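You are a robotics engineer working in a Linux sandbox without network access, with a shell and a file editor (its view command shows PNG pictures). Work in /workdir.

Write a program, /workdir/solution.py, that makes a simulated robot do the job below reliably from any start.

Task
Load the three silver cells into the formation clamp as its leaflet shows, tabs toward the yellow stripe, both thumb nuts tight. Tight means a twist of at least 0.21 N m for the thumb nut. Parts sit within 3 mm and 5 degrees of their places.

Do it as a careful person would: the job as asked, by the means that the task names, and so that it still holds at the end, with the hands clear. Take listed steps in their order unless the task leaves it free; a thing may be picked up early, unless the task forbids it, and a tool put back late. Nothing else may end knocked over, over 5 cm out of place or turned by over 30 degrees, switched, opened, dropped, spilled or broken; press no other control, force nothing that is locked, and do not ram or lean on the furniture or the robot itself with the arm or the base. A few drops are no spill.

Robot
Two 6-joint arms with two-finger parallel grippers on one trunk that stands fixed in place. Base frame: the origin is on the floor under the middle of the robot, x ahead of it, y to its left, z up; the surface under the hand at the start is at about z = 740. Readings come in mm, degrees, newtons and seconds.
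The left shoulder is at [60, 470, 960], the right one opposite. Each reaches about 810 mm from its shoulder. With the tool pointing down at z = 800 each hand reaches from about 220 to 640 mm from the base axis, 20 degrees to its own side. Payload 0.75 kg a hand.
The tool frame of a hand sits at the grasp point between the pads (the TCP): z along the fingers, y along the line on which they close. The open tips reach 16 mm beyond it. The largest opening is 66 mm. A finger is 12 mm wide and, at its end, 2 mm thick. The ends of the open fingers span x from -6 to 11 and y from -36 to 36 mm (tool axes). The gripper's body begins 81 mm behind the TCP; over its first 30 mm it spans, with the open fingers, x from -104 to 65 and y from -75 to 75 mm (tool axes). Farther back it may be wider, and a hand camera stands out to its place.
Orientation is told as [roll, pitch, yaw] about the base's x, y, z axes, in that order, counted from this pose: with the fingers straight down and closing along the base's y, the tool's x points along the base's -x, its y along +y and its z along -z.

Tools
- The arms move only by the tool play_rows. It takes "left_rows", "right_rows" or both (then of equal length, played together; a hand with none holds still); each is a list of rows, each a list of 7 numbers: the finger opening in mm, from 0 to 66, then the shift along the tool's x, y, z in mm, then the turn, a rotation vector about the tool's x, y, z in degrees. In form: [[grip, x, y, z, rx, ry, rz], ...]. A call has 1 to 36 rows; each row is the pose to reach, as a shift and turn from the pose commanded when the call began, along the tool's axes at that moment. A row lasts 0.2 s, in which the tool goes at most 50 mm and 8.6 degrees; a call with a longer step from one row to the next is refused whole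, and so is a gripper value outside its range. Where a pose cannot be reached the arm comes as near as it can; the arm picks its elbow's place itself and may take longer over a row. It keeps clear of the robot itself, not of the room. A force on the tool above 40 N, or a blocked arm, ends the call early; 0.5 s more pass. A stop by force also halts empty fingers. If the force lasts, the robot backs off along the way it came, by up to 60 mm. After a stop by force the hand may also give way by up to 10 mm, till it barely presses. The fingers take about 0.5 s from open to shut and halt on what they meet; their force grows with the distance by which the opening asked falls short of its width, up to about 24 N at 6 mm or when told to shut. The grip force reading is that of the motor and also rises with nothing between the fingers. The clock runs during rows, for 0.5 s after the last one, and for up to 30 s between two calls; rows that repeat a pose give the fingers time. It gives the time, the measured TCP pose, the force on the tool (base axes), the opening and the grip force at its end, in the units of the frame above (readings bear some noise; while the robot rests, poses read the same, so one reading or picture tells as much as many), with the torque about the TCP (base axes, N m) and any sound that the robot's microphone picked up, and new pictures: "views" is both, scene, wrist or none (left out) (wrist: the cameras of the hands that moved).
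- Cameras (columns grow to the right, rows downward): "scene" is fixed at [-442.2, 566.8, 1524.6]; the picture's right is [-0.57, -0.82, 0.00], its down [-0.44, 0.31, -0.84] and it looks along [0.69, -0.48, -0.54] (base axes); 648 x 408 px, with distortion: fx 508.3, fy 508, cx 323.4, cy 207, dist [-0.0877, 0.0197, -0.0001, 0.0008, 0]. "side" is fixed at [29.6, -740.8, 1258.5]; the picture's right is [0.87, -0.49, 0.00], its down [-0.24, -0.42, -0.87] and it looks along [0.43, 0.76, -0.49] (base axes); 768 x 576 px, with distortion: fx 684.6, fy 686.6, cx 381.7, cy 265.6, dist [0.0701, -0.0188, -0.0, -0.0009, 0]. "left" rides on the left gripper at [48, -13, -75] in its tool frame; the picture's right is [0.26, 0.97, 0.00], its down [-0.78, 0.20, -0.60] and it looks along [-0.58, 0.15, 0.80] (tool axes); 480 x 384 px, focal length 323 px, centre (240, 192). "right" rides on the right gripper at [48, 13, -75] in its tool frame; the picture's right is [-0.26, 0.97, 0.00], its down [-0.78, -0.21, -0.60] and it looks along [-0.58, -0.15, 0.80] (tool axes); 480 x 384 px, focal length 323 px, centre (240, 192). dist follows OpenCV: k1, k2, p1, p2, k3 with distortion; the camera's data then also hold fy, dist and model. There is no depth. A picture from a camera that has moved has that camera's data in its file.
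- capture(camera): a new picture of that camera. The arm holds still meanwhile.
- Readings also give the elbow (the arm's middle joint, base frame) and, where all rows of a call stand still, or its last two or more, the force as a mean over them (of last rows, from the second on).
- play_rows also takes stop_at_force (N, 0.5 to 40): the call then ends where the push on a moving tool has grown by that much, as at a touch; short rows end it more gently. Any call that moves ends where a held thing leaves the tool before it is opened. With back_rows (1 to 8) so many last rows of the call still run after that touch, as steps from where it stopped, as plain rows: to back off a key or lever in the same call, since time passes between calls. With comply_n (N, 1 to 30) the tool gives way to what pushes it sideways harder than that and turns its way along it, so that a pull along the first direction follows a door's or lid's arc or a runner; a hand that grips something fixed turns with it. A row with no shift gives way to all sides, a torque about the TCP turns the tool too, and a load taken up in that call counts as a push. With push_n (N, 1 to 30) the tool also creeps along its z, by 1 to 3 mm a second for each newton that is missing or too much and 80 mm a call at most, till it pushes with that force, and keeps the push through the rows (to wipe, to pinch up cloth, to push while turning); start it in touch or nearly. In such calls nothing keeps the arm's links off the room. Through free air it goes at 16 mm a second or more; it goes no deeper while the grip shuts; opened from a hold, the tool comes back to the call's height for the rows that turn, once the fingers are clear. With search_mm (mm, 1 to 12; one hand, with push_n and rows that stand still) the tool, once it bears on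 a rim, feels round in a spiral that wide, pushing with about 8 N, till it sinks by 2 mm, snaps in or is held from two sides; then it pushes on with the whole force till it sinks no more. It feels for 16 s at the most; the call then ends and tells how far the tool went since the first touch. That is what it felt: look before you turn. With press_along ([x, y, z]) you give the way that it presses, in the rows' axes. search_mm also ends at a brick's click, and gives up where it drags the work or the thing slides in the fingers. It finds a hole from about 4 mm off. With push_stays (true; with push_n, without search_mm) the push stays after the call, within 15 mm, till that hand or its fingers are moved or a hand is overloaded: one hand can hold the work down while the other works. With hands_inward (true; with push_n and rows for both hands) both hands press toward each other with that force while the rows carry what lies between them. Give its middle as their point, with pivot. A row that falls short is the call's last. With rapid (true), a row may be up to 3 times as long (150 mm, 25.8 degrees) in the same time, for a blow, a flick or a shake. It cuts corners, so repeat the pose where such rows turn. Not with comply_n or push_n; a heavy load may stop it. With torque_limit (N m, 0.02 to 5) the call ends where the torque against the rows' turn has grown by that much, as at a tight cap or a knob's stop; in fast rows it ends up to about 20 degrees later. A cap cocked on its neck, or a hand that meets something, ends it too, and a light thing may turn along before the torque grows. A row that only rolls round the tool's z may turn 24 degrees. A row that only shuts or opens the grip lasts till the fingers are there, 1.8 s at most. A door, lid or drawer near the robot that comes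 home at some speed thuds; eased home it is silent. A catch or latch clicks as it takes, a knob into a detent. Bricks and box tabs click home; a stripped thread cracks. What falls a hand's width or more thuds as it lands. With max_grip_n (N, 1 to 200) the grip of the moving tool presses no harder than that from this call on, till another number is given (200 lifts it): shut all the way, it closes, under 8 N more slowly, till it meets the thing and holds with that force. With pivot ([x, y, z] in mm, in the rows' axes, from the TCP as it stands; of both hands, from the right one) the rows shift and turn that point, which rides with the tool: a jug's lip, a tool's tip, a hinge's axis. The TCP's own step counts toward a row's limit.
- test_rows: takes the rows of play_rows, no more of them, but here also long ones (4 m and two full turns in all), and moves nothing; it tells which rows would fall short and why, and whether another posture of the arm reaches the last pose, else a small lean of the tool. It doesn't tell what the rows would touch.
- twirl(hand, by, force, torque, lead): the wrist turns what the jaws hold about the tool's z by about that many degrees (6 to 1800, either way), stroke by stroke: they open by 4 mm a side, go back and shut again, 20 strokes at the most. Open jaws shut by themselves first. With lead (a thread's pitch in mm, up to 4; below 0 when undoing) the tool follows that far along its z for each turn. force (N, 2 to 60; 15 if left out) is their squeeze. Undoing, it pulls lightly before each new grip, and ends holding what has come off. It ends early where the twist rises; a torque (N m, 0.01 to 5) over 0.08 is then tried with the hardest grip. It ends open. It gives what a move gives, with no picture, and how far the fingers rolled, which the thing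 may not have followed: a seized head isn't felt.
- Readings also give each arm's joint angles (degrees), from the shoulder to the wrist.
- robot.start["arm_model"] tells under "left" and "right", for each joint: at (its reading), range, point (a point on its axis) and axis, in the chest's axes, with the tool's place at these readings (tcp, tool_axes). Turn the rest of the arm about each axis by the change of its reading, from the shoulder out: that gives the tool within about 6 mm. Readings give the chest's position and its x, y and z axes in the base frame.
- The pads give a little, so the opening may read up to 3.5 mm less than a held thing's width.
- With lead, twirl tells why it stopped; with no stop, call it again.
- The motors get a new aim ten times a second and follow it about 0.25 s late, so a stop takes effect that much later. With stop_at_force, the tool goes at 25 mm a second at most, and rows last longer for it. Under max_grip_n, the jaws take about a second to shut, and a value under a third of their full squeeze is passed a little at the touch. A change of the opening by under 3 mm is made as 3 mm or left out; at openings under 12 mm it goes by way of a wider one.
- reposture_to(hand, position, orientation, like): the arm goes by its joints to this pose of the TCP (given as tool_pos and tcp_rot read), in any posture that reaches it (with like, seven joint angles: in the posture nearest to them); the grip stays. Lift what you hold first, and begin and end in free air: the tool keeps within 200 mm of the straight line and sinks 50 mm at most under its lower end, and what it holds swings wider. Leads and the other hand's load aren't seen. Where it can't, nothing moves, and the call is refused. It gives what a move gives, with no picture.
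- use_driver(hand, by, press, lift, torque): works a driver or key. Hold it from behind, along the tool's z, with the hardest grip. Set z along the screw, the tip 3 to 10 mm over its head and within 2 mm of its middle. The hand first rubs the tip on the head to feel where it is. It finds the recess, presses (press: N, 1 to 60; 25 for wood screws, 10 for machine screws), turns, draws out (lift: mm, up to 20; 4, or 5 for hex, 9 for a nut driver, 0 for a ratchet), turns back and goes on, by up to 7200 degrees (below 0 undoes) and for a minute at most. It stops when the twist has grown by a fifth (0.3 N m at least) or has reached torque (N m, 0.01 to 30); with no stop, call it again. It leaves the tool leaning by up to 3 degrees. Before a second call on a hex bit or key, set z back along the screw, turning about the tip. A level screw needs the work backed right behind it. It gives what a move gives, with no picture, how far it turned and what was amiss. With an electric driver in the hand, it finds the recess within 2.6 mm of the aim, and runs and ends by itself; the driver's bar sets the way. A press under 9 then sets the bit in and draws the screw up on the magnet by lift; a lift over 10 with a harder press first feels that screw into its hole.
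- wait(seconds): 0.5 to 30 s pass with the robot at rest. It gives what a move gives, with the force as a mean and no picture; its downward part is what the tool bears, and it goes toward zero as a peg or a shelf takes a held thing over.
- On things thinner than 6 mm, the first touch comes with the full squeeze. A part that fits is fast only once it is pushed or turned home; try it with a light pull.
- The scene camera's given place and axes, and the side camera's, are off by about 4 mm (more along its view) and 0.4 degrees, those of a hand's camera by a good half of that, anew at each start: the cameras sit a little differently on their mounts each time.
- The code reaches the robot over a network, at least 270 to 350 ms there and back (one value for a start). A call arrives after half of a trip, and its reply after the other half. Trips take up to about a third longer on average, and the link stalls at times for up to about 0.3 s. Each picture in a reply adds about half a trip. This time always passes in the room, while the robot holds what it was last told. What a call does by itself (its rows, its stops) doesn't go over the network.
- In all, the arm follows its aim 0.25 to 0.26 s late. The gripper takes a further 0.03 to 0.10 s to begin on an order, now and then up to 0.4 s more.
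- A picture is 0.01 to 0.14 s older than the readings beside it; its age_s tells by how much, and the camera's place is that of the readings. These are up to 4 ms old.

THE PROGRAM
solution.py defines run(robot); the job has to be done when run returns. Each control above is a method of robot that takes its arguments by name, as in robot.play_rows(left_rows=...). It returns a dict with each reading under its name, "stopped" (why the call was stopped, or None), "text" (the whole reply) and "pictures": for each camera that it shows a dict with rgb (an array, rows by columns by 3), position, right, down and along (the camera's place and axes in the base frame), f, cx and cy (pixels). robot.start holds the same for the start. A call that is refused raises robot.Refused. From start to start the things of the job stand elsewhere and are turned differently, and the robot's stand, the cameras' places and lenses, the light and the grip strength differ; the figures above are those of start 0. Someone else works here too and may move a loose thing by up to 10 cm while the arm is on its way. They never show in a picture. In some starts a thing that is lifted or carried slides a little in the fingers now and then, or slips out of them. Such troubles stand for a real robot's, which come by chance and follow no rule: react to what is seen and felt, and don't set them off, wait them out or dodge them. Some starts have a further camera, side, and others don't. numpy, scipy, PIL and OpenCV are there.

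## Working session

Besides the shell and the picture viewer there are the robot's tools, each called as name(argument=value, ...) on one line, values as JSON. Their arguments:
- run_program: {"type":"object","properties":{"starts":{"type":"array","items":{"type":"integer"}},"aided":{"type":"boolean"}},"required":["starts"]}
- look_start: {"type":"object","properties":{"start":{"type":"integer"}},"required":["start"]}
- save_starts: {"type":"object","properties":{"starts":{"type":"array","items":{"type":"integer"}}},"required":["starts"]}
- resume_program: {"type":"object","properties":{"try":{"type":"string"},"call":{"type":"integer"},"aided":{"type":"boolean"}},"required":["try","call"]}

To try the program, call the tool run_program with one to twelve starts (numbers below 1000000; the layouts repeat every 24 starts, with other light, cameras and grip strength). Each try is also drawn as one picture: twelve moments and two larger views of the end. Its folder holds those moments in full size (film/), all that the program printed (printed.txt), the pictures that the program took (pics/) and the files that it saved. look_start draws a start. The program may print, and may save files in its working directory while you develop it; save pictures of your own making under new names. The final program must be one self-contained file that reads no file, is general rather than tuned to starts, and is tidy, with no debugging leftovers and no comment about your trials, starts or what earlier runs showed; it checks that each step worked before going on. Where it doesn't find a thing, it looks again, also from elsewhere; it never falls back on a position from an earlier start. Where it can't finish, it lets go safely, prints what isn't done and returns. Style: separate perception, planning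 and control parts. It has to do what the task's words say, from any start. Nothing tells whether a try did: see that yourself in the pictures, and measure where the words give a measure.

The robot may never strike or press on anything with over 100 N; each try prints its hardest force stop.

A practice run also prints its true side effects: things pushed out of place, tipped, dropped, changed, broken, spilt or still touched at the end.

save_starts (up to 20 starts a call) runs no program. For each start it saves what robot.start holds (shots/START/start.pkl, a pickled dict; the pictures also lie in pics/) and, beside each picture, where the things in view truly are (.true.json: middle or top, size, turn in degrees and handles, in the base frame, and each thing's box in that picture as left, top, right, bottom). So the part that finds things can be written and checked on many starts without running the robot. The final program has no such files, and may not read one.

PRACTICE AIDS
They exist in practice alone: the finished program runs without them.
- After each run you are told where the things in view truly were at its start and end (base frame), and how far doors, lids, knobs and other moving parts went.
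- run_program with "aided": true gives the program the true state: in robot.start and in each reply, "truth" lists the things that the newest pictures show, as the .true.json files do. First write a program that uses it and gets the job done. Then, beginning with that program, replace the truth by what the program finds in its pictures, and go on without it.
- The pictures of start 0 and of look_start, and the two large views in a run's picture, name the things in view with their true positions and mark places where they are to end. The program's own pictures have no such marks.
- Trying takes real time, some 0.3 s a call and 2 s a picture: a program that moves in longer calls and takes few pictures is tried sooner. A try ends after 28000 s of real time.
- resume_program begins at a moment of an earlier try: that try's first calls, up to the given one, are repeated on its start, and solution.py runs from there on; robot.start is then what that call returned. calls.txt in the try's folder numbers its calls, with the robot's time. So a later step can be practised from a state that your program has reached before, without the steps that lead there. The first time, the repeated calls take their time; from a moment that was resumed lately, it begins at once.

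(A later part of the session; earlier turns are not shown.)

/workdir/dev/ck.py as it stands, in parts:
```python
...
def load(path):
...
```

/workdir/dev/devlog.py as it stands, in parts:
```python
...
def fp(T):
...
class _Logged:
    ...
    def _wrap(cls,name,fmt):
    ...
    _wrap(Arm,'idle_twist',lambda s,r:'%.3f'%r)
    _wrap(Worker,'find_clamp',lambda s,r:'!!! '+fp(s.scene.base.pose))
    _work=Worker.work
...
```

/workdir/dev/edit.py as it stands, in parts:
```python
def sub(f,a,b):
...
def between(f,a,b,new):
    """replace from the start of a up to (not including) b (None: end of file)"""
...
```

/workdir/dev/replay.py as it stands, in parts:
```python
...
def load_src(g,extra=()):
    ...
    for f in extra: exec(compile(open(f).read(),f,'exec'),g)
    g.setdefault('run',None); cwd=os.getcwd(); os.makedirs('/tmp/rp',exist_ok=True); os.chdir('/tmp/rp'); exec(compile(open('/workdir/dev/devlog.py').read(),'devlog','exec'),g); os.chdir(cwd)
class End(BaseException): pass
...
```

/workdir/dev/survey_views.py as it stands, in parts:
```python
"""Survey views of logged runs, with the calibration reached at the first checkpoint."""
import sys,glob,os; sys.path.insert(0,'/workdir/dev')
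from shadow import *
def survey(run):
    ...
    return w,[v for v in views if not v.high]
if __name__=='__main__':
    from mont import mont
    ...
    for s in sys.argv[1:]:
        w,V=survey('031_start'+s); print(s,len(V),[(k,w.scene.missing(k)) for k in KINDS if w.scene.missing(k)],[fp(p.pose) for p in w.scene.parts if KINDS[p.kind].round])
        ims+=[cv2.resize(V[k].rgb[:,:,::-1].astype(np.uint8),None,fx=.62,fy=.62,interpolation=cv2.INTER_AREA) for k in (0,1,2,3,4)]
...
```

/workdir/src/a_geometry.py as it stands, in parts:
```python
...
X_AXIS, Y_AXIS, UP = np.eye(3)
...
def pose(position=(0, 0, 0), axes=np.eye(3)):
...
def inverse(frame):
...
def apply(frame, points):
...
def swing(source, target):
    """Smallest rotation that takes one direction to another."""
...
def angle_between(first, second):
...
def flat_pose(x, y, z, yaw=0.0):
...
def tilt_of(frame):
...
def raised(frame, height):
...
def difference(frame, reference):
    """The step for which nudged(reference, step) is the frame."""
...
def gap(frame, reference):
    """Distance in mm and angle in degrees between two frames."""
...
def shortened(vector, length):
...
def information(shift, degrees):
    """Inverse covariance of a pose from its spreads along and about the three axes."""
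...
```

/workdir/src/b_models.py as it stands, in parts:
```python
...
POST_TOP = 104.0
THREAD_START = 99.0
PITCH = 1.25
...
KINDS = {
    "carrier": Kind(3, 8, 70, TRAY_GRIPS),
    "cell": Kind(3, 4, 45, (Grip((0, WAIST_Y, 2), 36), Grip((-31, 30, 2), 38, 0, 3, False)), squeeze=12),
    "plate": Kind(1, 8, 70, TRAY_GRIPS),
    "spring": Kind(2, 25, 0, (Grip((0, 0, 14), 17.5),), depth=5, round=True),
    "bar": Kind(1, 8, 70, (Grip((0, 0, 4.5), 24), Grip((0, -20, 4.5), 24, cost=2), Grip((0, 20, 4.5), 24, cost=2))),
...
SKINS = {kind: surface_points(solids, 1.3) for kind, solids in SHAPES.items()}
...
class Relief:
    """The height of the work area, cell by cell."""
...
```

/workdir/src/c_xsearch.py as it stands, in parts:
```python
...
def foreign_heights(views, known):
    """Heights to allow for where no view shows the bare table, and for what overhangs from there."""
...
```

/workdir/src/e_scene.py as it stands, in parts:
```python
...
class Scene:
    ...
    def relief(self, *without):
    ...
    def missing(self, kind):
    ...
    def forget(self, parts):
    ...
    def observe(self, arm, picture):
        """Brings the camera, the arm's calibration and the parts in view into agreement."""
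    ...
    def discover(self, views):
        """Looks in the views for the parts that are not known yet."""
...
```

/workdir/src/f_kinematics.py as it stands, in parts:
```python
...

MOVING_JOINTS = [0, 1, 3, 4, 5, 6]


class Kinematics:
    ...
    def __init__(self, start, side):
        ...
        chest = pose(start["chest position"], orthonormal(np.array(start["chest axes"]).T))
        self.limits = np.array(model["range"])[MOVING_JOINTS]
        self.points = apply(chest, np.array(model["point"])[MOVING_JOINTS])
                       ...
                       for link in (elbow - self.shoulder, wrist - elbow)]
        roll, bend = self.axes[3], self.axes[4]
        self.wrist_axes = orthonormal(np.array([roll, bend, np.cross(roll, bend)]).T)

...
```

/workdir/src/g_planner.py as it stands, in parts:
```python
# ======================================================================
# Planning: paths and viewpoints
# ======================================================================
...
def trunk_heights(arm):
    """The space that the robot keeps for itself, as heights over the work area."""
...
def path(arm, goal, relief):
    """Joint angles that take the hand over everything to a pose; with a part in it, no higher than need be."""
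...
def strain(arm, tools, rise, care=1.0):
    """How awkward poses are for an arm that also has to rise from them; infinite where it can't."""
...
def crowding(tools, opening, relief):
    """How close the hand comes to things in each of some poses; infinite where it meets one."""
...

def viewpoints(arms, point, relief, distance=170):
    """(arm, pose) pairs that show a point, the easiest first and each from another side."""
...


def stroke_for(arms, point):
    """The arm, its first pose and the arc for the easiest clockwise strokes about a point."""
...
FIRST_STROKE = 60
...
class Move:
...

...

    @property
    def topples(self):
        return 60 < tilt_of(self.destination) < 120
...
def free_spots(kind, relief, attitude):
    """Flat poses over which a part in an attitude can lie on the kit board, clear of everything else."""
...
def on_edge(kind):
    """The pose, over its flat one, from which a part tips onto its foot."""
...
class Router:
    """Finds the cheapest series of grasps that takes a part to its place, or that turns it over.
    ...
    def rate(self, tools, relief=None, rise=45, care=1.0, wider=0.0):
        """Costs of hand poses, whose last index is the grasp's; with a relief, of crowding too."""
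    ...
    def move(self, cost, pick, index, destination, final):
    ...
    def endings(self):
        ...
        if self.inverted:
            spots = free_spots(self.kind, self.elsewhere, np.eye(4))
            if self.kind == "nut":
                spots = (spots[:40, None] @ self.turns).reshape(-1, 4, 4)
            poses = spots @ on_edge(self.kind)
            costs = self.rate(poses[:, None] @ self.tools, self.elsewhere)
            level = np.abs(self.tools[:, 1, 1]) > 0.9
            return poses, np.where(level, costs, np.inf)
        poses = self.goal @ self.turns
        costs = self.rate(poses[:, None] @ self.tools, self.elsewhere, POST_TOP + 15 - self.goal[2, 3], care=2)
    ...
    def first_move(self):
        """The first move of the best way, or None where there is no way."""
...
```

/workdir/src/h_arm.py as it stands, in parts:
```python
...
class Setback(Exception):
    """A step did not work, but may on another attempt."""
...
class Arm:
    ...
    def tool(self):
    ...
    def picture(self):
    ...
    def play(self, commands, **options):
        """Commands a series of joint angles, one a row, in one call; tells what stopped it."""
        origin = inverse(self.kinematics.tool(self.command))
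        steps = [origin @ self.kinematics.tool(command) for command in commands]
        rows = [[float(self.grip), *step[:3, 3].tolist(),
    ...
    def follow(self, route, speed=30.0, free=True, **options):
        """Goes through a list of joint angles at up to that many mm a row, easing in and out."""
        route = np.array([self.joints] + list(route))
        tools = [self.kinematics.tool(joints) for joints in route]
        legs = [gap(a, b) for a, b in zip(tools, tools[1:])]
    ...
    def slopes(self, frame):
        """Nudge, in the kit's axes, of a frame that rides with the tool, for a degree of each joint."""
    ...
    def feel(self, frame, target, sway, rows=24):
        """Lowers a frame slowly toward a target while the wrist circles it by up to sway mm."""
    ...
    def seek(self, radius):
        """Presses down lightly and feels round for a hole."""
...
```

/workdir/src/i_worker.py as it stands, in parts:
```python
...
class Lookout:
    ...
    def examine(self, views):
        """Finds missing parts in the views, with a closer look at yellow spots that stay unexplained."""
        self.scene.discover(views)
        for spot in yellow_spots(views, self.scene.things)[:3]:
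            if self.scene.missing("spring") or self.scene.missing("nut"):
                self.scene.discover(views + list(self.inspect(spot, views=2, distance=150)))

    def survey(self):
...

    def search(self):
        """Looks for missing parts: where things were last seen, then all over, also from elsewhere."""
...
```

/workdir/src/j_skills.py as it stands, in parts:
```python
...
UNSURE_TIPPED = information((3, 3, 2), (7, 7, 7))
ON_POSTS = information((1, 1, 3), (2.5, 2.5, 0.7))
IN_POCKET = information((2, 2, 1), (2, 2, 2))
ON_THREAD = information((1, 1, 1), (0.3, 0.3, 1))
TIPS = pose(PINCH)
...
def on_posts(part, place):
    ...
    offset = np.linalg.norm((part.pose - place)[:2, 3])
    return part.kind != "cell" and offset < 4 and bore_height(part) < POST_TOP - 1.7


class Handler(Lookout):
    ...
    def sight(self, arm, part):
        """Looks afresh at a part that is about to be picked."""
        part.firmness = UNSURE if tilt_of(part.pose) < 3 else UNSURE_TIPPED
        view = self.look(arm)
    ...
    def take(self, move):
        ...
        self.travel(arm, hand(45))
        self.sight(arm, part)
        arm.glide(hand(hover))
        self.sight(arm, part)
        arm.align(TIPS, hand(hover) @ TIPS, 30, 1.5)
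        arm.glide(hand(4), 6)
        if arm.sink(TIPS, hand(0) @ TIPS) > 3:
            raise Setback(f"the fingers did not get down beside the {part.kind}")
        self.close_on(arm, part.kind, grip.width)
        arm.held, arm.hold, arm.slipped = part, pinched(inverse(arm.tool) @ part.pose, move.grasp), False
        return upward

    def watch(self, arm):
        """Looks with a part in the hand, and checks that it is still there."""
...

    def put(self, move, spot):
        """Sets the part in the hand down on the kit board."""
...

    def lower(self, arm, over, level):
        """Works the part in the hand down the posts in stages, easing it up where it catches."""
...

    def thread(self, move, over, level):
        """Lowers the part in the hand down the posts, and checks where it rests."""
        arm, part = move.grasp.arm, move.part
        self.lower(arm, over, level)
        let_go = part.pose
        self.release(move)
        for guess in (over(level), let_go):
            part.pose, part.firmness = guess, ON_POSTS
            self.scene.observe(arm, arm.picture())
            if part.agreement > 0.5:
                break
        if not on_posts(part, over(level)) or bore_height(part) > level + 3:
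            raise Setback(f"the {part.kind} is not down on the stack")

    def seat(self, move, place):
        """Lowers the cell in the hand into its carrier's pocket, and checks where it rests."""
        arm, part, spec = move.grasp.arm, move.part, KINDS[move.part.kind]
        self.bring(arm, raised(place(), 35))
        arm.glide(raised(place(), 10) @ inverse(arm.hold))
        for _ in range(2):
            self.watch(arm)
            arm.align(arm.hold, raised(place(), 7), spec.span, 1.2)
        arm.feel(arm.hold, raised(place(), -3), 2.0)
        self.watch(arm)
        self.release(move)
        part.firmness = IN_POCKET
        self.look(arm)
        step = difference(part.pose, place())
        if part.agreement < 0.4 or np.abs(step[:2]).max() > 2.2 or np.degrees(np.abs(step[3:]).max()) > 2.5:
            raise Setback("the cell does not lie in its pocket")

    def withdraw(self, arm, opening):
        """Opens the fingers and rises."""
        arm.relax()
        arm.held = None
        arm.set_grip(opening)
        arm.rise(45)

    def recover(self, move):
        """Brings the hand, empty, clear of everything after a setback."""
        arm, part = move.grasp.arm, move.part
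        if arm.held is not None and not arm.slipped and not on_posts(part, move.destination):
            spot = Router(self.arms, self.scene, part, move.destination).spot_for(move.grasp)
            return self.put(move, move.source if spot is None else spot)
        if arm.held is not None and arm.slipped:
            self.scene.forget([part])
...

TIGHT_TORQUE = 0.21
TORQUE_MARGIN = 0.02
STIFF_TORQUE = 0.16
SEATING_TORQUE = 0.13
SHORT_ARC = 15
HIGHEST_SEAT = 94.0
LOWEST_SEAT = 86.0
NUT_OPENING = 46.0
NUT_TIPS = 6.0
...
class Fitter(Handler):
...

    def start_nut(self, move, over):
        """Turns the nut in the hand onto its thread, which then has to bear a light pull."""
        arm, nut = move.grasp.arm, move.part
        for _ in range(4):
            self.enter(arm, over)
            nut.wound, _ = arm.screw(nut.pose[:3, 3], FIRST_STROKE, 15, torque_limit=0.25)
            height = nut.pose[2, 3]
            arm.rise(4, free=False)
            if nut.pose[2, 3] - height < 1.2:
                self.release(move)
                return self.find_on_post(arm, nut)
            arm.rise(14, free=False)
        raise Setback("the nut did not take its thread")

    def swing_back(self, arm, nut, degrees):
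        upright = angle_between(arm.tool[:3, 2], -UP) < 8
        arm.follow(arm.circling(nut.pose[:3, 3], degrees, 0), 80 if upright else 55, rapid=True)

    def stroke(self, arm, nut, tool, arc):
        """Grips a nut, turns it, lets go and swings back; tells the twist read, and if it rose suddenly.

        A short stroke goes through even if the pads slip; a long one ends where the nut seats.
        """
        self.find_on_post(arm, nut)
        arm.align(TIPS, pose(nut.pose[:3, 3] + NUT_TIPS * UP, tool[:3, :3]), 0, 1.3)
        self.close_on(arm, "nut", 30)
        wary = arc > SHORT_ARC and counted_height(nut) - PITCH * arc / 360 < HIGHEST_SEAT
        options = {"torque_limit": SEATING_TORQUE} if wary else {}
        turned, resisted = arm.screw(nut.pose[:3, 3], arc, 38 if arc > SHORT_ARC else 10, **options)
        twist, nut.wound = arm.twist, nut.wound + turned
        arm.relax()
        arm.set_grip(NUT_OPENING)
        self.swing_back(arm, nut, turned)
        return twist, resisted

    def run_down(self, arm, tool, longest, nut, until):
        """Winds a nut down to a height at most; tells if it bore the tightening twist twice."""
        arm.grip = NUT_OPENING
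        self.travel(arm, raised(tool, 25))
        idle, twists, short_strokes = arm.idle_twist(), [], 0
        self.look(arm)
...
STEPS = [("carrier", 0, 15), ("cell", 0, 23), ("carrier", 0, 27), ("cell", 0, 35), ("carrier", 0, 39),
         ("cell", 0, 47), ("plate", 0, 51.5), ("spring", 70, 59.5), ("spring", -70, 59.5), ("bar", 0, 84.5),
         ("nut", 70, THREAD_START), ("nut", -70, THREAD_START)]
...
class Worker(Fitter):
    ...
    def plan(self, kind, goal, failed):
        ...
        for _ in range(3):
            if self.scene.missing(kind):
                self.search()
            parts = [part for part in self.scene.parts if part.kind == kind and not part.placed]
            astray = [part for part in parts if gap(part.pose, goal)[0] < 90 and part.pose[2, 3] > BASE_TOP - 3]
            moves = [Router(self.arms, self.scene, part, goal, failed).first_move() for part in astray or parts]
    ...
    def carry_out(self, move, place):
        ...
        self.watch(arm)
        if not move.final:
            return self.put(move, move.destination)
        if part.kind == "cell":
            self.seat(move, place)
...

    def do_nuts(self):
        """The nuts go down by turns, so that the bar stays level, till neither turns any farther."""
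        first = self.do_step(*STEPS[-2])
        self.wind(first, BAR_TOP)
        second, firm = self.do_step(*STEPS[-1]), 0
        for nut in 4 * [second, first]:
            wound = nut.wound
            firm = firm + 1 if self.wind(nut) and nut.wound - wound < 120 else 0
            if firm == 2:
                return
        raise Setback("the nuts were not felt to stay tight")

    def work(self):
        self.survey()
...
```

```bash
cd /workdir && cat > /tmp/e3.py <<'E'
import sys; sys.path.insert(0,'/workdir/dev')
from edit import *
sub('g_planner.py','''            spots = free_spots(self.kind, self.elsewhere, np.eye(4))
            if self.kind == "nut":
                spots = (spots[:40, None] @ self.turns).reshape(-1, 4, 4)
            poses = spots @ on_edge(self.kind)
            costs = self.rate(poses[:, None] @ self.tools, self.elsewhere)
            level = np.abs(self.tools[:, 1, 1]) > 0.9
            return poses, np.where(level, costs, np.inf)
''','''            spots = free_spots(self.kind, self.elsewhere, np.eye(4))[:900 // len(self.turns)]
            poses = (spots[:, None] @ self.turns @ on_edge(self.kind)).reshape(-1, 4, 4)
            if self.kind == "nut":
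                poses = np.concatenate([poses @ flat_pose(0, 0, 0, yaw) for yaw in (90, 270)])
            tools = poses[:, None] @ self.tools
            return poses, np.where(np.abs(tools[..., 2, 1]) < 0.1, self.rate(tools, self.elsewhere), np.inf)
''')
# ---- arm
sub('h_arm.py','''        origin = inverse(self.kinematics.tool(self.command))
''','''        commands = np.clip(commands, *(self.kinematics.limits + (0.2, -0.2)).T)
        origin = inverse(self.kinematics.tool(self.command))
''')
sub('h_arm.py','''        route = np.array([self.joints] + list(route))
''','''        route = [self.joints] + list(route)
        route = np.array([route[0]] + [joints for a, b in zip(route, route[1:])
                                       for joints in np.linspace(a, b, 2 + int(np.abs(b - a).max() / 10))[1:]])
''')
sub('f_kinematics.py','''        roll, bend = self.axes[3], self.axes[4]
''','''        self.limits[2, 0] = max(self.limits[2, 0], np.degrees(self.slopes[1] - self.slopes[0]) + LEAST_BEND)
        roll, bend = self.axes[3], self.axes[4]
''')
sub('f_kinematics.py','''MOVING_JOINTS = [0, 1, 3, 4, 5, 6]
''','''MOVING_JOINTS = [0, 1, 3, 4, 5, 6]
LEAST_BEND = 6.0
''')
sub('f_kinematics.py','''np.array(model["range"])[MOVING_JOINTS]''','''np.array(model["range"], float)[MOVING_JOINTS]''')
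# ---- lookout
sub('i_worker.py','''        self.scene.discover(views)
        self.scene.ground = np.maximum(self.scene.ground, foreign_heights(views, self.scene.things))
        self.examine(views)
''','''        self.scene.discover(views)
        self.scene.ground = np.max([self.scene.ground, trunk_heights(self.arms[0]),
                                    foreign_heights(views, self.scene.things)], 0)
        self.examine(views)
''')
between('i_worker.py','    def search(',None,'''    def search(self, kind):
        """Looks for missing parts where they were last seen, then for one of a kind all over."""
        while self.scene.last_seen:
            place = self.scene.last_seen.pop()
            if self.scene.incomplete:
                self.examine(list(self.inspect(place, views=2, distance=260)))
        for shift, twist in (((0, 0, 0), 0), ((-25, 30, 30), 30), ((15, -30, 30), -30)):
            if not self.scene.loose(kind):
                self.examine([view for arm in self.arms for view in self.sweep_kit(arm, shift, twist)])


''')
sub('e_scene.py','''    @property
    def incomplete(self):''','''    def loose(self, kind):
        return [part for part in self.parts if part.kind == kind and not part.placed]

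    @property
    def incomplete(self):''')
# ---- skills
sub('j_skills.py','''ON_POSTS = information((1, 1, 3), (2.5, 2.5, 0.7))
''','''ON_POSTS = information((1, 1, 3), (2.5, 2.5, 0.7))
ON_STACK = information((1, 1, 0.4), (0.4, 0.4, 0.7))
''')
sub('j_skills.py','''bore_height(part) < POST_TOP - 1.7
''','''bore_height(part) < POST_TOP - 3.5


def corrected_aim(aim, part, place):
    """The sideways allowance for the next go, after a part came down beside its place."""
    return shortened(aim + 0.5 * (place - part.pose)[:3, 3] * (1, 1, 0), 2.5)
''')
sub('j_skills.py','''UNSURE if tilt_of(part.pose) < 3 else UNSURE_TIPPED''','''UNSURE if abs(tilt_of(part.pose) - 90) > 87 else UNSURE_TIPPED''')
sub('j_skills.py','''        self.sight(arm, part)
        arm.glide(hand(hover))
        self.sight(arm, part)
        arm.align(TIPS, hand(hover) @ TIPS, 30, 1.5)
        arm.glide(hand(4), 6)
        if arm.sink(TIPS, hand(0) @ TIPS) > 3:
''','''        self.sight(arm, part)
        shift, degrees = gap(part.pose, move.source)
        if (shift > 4 or degrees > 2) and not possible(arm, hand(3), move.opening, self.scene.relief()):
            raise Setback(f"the {part.kind} needs another grasp")
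        arm.glide(hand(hover))
        self.sight(arm, part)
        arm.align(TIPS, hand(hover) @ TIPS, 30, 1.5)
        if arm.miss(TIPS, hand(hover) @ TIPS, 0) > 5:
            raise Setback(f"the hand did not get over the {part.kind}")
        arm.glide(hand(4), 6)
        if arm.sink(TIPS, hand(0) @ TIPS, push=7) > 3.3:
''')
sub('g_planner.py','''def viewpoints(''','''def possible(arm, tool, opening, relief):
    """Whether the arm can take the hand to a pose, clear of everything."""
    return (strain(arm, tool[None], 0) + crowding(tool[None], opening, relief))[0] < np.inf


def viewpoints(''')
between('j_skills.py','    def put(','    def lower(','''    def set_down(self, move, tool):
        """Brings the part in the hand down on the kit board, with the hand in about that pose."""
        arm = move.grasp.arm

        def hand(height):
            lowest = apply(tool @ arm.hold, SKINS[move.part.kind])[:, 2].min()
            return raised(tool, height - lowest)

        self.travel(arm, hand(20))
        self.watch(arm)
        arm.glide(hand(4), 8)
        arm.sink(TIPS, raised(tool, -2) @ TIPS)

    def put(self, move, spot):
        """Sets the part in the hand aside."""
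        arm, part = move.grasp.arm, move.part
        self.set_down(move, spot @ move.grasp.tool)
        level = swing(part.pose[:3, 2], spot[:3, 2]) @ part.pose[:3, :3]
        resting = pose((*part.pose[:2, 3], spot[2, 3]), level)
        self.release(move, 45)
        part.pose = resting
        self.sight(arm, part)

    def topple(self, move):
        """Stands the part in the hand on its edge, and lets it tip onto its foot."""
        self.set_down(move, move.destination @ inverse(move.grasp.arm.hold))
        self.release(move, 60)
        self.scene.forget([move.part])

    def enter(self, arm, over):
        """Gets the part in the hand onto the tips of the posts."""
        part, aim = arm.held, np.zeros(3)
        self.bring(arm, over(POST_TOP + 20))
        for _ in range(6):
            arm.glide(over(POST_TOP + 7) @ inverse(arm.hold))
            self.watch(arm)
            arm.align(arm.hold, pose(aim) @ over(POST_TOP + 5), KINDS[part.kind].span, 1.2)
            arm.feel(arm.hold, pose(aim) @ over(THREAD_START - (1 if part.kind == "nut" else 2)), 2.2)
            self.watch(arm)
            aim = corrected_aim(aim, part, over(0))
            if KINDS[part.kind].round and part.pose[2, 3] > THREAD_START + 0.5:
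                arm.seek(3.5)
                self.watch(arm)
            elif not on_posts(part, over(0)) and bore_height(part) < POST_TOP - 1:
                arm.feel(arm.hold, over(THREAD_START - 4), 1.2, 16)
                self.watch(arm)
            if on_posts(part, over(0)):
                return
            arm.rise(POST_TOP + 16 - part.pose[2, 3], free=False)
            self.watch(arm)
        raise Setback(f"the {part.kind} did not go onto the posts")

''')
between('j_skills.py','    def thread(','    def withdraw(','''    def thread(self, move, over, level):
        """Lowers the part in the hand down the posts, and checks where it rests."""
        arm, part = move.grasp.arm, move.part
        self.lower(arm, over, level)
        if not on_posts(part, over(level)):
            raise Setback(f"the {part.kind} came off the posts")
        let_go, down = part.pose, KINDS[part.kind].round or bore_height(part) < level + 3
        self.release(move)
        for guess in [over(level)] if down else [over(level), let_go]:
            part.pose, part.firmness = guess, ON_STACK if down else ON_POSTS
            self.scene.observe(arm, arm.picture())
            if part.agreement > 0.5:
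                break
        if not down and (part.agreement < 0.5 or bore_height(part) > level + 3):
            raise Setback(f"the {part.kind} is not down on the stack")

    def seat(self, move, place):
        """Lowers the cell in the hand into its carrier's pocket, and checks where it rests."""
        arm, part, aim = move.grasp.arm, move.part, np.zeros(3)
        self.bring(arm, raised(place(), 35))
        for _ in range(4):
            arm.glide(pose(aim + 10 * UP) @ place() @ inverse(arm.hold))
            for _ in range(2):
                self.watch(arm)
                arm.align(arm.hold, pose(aim + 7 * UP) @ place(), KINDS[part.kind].span, 1.2)
            arm.feel(arm.hold, pose(aim - 3 * UP) @ place(), 2.0)
            self.watch(arm)
            if np.abs(difference(part.pose, place())[:3]).max() < 2:
                break
            aim = corrected_aim(aim, part, place())
            arm.rise(12, free=False)
        else:
            raise Setback("the cell did not go into its pocket")
        self.release(move)
        part.firmness = IN_POCKET
        self.look(arm)
        step = difference(part.pose, place())
        if part.agreement < 0.4 or np.abs(step[:2]).max() > 2.2 or np.degrees(np.abs(step[3:]).max()) > 2.5:
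            raise Setback("the cell does not lie in its pocket")

''')
sub('j_skills.py','''        if arm.held is not None and not arm.slipped and not on_posts(part, move.destination):
''','''        if arm.held is not None and not arm.slipped and not on_posts(part, move.destination):
            arm.relax()
            arm.rise(20)
''')
between('j_skills.py','TIGHT_TORQUE = ','HIGHEST_SEAT = ','''TIGHT_TORQUE = 0.21
TORQUE_MARGIN = 0.03
SEATING_TORQUE = 0.13
''')
sub('j_skills.py','''LOWEST_SEAT = 86.0
''','''USUAL_SEAT = 89.5
LOWEST_SEAT = 85.0
''')
between('j_skills.py','    def start_nut(','# ======================================================================\n# Control: the job','''    def start_nut(self, move, over):
        """Turns the nut in the hand onto its thread."""
        arm, nut = move.grasp.arm, move.part
        self.enter(arm, over)
        nut.wound, _ = arm.screw(nut.pose[:3, 3], FIRST_STROKE, 15, torque_limit=0.25)
        self.release(move)
        self.find_on_post(arm, nut)

    def grip_nut(self, arm, nut, tool):
        self.find_on_post(arm, nut)
        arm.align(TIPS, pose(nut.pose[:3, 3] + NUT_TIPS * UP, tool[:3, :3]), 0, 1.3)
        self.close_on(arm, "nut", 30)

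    def swing_back(self, arm, nut, degrees):
        arm.relax()
        arm.set_grip(NUT_OPENING)
        upright = angle_between(arm.tool[:3, 2], -UP) < 8
        arm.follow(arm.circling(nut.pose[:3, 3], degrees, 0), 80 if upright else 55, rapid=True)

    def stroke(self, arm, nut, tool, arc):
        """Turns a nut through an arc, or till it seats; tells if it may have seated."""
        self.grip_nut(arm, nut, tool)
        wary = counted_height(nut) - PITCH * arc / 360 < HIGHEST_SEAT
        turned, resisted = arm.screw(nut.pose[:3, 3], arc, 38, **({"torque_limit": SEATING_TORQUE} if wary else {}))
        nut.wound += turned
        self.swing_back(arm, nut, turned)
        return resisted or counted_height(nut) < USUAL_SEAT

    def tighten(self, arm, nut, tool):
        """Turns a seated nut on in small steps till the pads slip; tells the twist read at two steps or more."""
        self.grip_nut(arm, nut, tool)
        twists, turned = [], 0
        for _ in range(9):
            turned += arm.screw(nut.pose[:3, 3], 5, 10)[0]
            twists.append(arm.twist)
        self.swing_back(arm, nut, turned)
        return sorted(twists)[-2]

    def run_down(self, arm, tool, arc, nut, until):
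        """Winds a nut down to a height at most, and tightens it if it seats; tells the twist that it bore."""
        arm.grip = NUT_OPENING
        self.travel(arm, raised(tool, 25))
        idle, twists = arm.idle_twist(), [0.0]
        self.look(arm)
        arm.glide(tool)
        while counted_height(nut) > until and max(twists) < TIGHT_TORQUE + TORQUE_MARGIN:
            if self.stroke(arm, nut, tool, arc):
                twists.append(self.tighten(arm, nut, tool) - idle)
            if sum(twist > SEATING_TORQUE for twist in twists) == 3 or len(twists) > 12:
                break
        return max(twists)

    def wind(self, nut, until=LOWEST_SEAT):
        """Runs a nut down with the arm that can do it best; tells the twist that it bore."""
        for _ in range(4):
            found = stroke_for(self.arms, nut.pose[:3, 3] + NUT_TIPS * UP)
            if found is None:
                break
            arm = found[0]
            try:
                twist = self.run_down(*found, nut, until)
                arm.rise(35)
                return twist
            except Setback as setback:
                print(f"{setback}; trying again")
                self.withdraw(arm, NUT_OPENING)
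                self.find_clamp()
        raise Setback("a nut could not be turned")


''')
sub('j_skills.py','''("bar", 0, 84.5)''','''("bar", 0, 85.2)''')
sub('j_skills.py','''            if self.scene.missing(kind):
                self.search()
            parts = [part for part in self.scene.parts if part.kind == kind and not part.placed]
''','''            if self.scene.missing(kind):
                self.search(kind)
            parts = self.scene.loose(kind)
''')
sub('j_skills.py','''        if not move.final:
            return self.put(move, move.destination)
''','''        if not move.final:
            return self.topple(move) if move.topples else self.put(move, move.destination)
''')
between('j_skills.py','    def do_nuts(','    def work(','''    def do_nuts(self):
        """The nuts go down by turns, so that the bar stays level, till neither turns any farther."""
        first = self.do_step(*STEPS[-2])
        self.wind(first, BAR_TOP)
        second, twists = self.do_step(*STEPS[-1]), []
        for nut in 3 * [second, first]:
            wound = nut.wound
            twists.append(self.wind(nut))
            if len(twists) > 2 and nut.wound - wound < 90 and min(twists[-2:]) >= TIGHT_TORQUE:
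                return
        raise Setback(f"the nuts bore {twists[-1]:.2f} and {twists[-2]:.2f} N m")

''')
sub('../dev/devlog.py' if False else '/workdir/dev/devlog.py',"""    _wrap(Worker,'find_clamp'""","""    _wrap(Worker,'tighten',lambda s,r,*a:'peak %.2f'%r)
    _wrap(Worker,'find_clamp'""")
E
python3 /tmp/e3.py && ./build.sh && cat > dev/t_plan2.py <<'E'
"""Plans whole jobs from the surveyed scenes of a batch."""
import sys,time; sys.path.insert(0,'/workdir/dev')
from survey_views import *
import os
def scene(s):
    f='/tmp/sv_%s.pkl'%s
    if not os.path.exists(f):
        w,V=survey('031_start'+s); pickle.dump((w,V),open(f,'wb'))
    w,V=pickle.load(open(f,'rb')); sc=w.scene
    for a in w.arms: a.kinematics.limits[2,0]=max(a.kinematics.limits[2,0],np.degrees(a.kinematics.slopes[1]-a.kinematics.slopes[0])+LEAST_BEND)
    sc.ground=np.max([Relief([sc.board]).heights,trunk_heights(w.arms[0]),foreign_heights(V,sc.things)],0)
    return w,V
def txt(m,n,k):
    f=lambda T:'%d'%round(angle_between(T[:3,2],-UP)); a,b=f(m.source@m.approach),f(m.destination@m.grasp.tool); sk=gap(m.approach,m.grasp.tool)[1]
    return ('[%.0f]'%m.cost if n==0 else '+')+m.grasp.arm.side[0].upper()+['','l','e','e'][KINDS[k].grips.index(m.grasp.grip)]+a+('>'+b if a!=b else '')+('s%d'%round(sk) if sk>1 else '')
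if __name__=='__main__':
  for s in sys.argv[1:]:
    w,V=scene(s); sc=w.scene; out=[]; t=time.time()
    for k,y,z in STEPS:
        x=k[:2]+':'
        for n in range(5):
            ms=[m for m in (Router(w.arms,sc,p,flat_pose(0,y,z)).first_move() for p in sc.loose(k)) if m]
            if not ms: x+='NONE!!'+str([fp(p.pose) for p in sc.loose(k)]); break
            m=min(ms,key=lambda m:m.cost); x+=txt(m,n,k); m.part.pose=m.destination
            if m.final: m.part.placed=True; break
        out.append(x)
    print(s,'%.0fs'%(time.time()-t),' '.join(out),flush=True)
E
(python3 dev/t_plan2.py 24 25 26 27 28 29 > /tmp/a.txt 2>&1 & python3 dev/t_plan2.py 30 31 32 33 34 35 > /tmp/b.txt 2>&1; wait); cat /tmp/a.txt /tmp/b.txt
```

```text
24 13s ca:[6]Ll19>20 ce:[3]R16 ca:[6]Ll20 ce:[3]R16 ca:[7]Ll16 ce:[3]R16 pl:NONE!!['(112.7 -0.3 -2.8 y-0.1 t10.1)'] sp:[20]R33>48s12+L16 sp:NONE!!['(-83.2 -388.0 -8.9 y6.4 t0.1)'] ba:[3]R16 nu:[11]R8+L16 nu:[13]R20>44s12+R4
25 12s ca:[6]L4+R8 ce:[2]R8 ca:[8]L16+R12 ce:[2]R8 ca:[11]Ll23>24+R12 ce:[3]R12 pl:NONE!!['(112.3 -0.5 -2.6 y0.1 t9.2)'] sp:[5]R24 sp:[1]R0 ba:[2]R12 nu:[10]R20 nu:[0]R4
26 14s ca:[6]L0+R0 ce:[1]R0 ca:[6]L4+R0 ce:[1]R1>0 ca:[8]Ll11>12+R0 ce:[1]R1>0 pl:NONE!!['(112.9 -0.6 -3.0 y-0.0 t9.9)'] sp:[2]R16 sp:NONE!!['(-89.0 -373.8 -8.7 y9.0 t0.1)'] ba:[1]R0 nu:[4]R12 nu:[0]R0
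27 15s ca:[6]Ll23>24 ce:[4]R16 ca:[6]Ll23>24 ce:[4]R20 ca:[8]L0+R20 ce:[4]R20 pl:NONE!!['(112.9 0.0 -3.1 y0.0 t9.8)'] sp:[7]R0+L16 sp:[4]R16 ba:[21]Re43>40s9 nu:[10]R0+L16 nu:[1]R8
28 15s ca:[5]L0+R4 ce:[1]R4 ca:[6]L12+R4 ce:[1]R4 ca:[6]L1>0+R4 ce:[1]R4 pl:NONE!!['(112.8 -0.3 -3.0 y-0.0 t9.7)'] sp:[3]R16 sp:[2]R16 ba:[1]R8 nu:[9]R13>20 nu:[0]R4
29 12s ca:[6]Ll23>24 ce:[3]R16 ca:[6]Ll23>24 ce:[3]R16 ca:[7]L0+R16 ce:[3]R16 pl:NONE!!['(113.1 -0.3 -3.3 y-0.0 t10.3)'] sp:[6]R32 sp:[1]R8 ba:[4]R20 nu:[10]R4+L16 nu:NONE!![]
30 14s ca:[7]L1>0+R8 ce:[1]R1>0 ca:[7]L0+R4 ce:[1]R1>0 ca:[8]Ll1>0+R4 ce:[1]R1>0 pl:NONE!!['(112.7 -0.1 -2.9 y0.1 t9.1)'] sp:[2]R8 sp:[1]R0 ba:[1]R0 nu:[4]R12 nu:[1]R8
31 15s ca:[5]L0+R8 ce:[1]R8 ca:[7]L0+R8 ce:[1]R8 ca:[8]L12+R8 ce:[1]R8 pl:NONE!!['(113.4 -0.4 -3.6 y-0.2 t10.4)'] sp:[4]R24 sp:[6]R24 ba:[2]R8 nu:[10]R20 nu:[1]R0
32 11s ca:[6]Ll19>20 ce:[3]R16 ca:[9]L0+R20 ce:[3]R16 ca:[12]L20+R20 ce:[3]R17>16 pl:NONE!!['(112.6 0.0 -2.9 y-0.1 t9.3)'] sp:[3]L16 sp:[18]R33>48s12+R8 ba:[4]R20 nu:[10]R0+L16 nu:NONE!![]
33 14s ca:[7]L0+R8 ce:[2]R12 ca:[8]L16+R12 ce:[2]R12 ca:[11]Ll24+R12 ce:[3]R12 pl:NONE!!['(112.8 -0.5 -2.7 y0.2 t10.1)'] sp:[4]R24 sp:[18]R33>48s12+R0 ba:[2]R12 nu:[12]R24 nu:[1]R12
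34 6s ca:[5]Ll20 ce:[3]R16 ca:[5]Ll20 ce:[3]R16 ca:[5]Ll16 ce:[3]R17>16 pl:NONE!!['(113.0 -0.5 -3.0 y-0.2 t9.6)'] sp:[6]R32 sp:[0]R8 ba:[4]R24 nu:[9]R0+L12 nu:[13]R21>40s24+R4
35 10s ca:[5]Ll19>20 ce:[3]R16 ca:[6]Ll19>20 ce:[3]R16 ca:[10]L0+Rl20 ce:[3]R17>16 pl:NONE!!['(112.7 -0.1 -2.9 y0.0 t9.4)'] sp:[6]R32 sp:[0]R8 ba:[4]R20 nu:[10]R0+L16 nu:[1]R4
```

```bash
cd /workdir; ls; wc -l src/*; cat build.sh; ls dev
```

```text
bak
build.sh
dev
dump.py
fine.txt
log.txt
pics
runs
shots
solution.py
src
start0
   111 src/a_geometry.py
   307 src/b_models.py
   277 src/c_vision.py
   160 src/c_xsearch.py
    81 src/d_calibration.py
   143 src/e_scene.py
    74 src/f_kinematics.py
   379 src/g_planner.py
   262 src/h_arm.py
   115 src/i_worker.py
   449 src/j_skills.py
  2358 total
#!/bin/bash
# usage: build.sh [dev files...]
cd /workdir; cat src/*.py "$@" > solution.py; python3 -c "
import ast;ast.parse(open('/workdir/solution.py').read())"
D.pkl
body.py
cams11.pkl
ck.py
devlog.py
edit.py
exp1.py
exp10.py
exp11.py
exp12.py
exp13.py
exp14.py
exp15.py
exp16.py
exp17.py
exp18.py
exp19.py
exp2.py
exp3.py
exp4.py
exp5.py
exp6.py
exp7.py
exp8.py
exp9.py
geo.py
kin0.py
lg.sh
lib0.py
mk_nutset.py
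mont.py
ov.py
replay.py
shadow.py
shapes0.py
survey_views.py
t1.py
t10.py
t2.py
t3.py
t4.py
t5.py
t6.py
t7.py
t7b.py
t8.py
t9.py
t_base.py
t_body.py
t_body2.py
t_body3.py
t_body4.py
t_hull.py
t_k.py
t_kit.py
t_kit2.py
t_lead.py
t_nut.py
t_nut2.py
t_nut3.py
t_nut4.py
t_paint.py
t_plan.py
t_plan2.py
t_plate.py
t_survey.py
t_view.py
trk0.py
u1.py
u2.py
```

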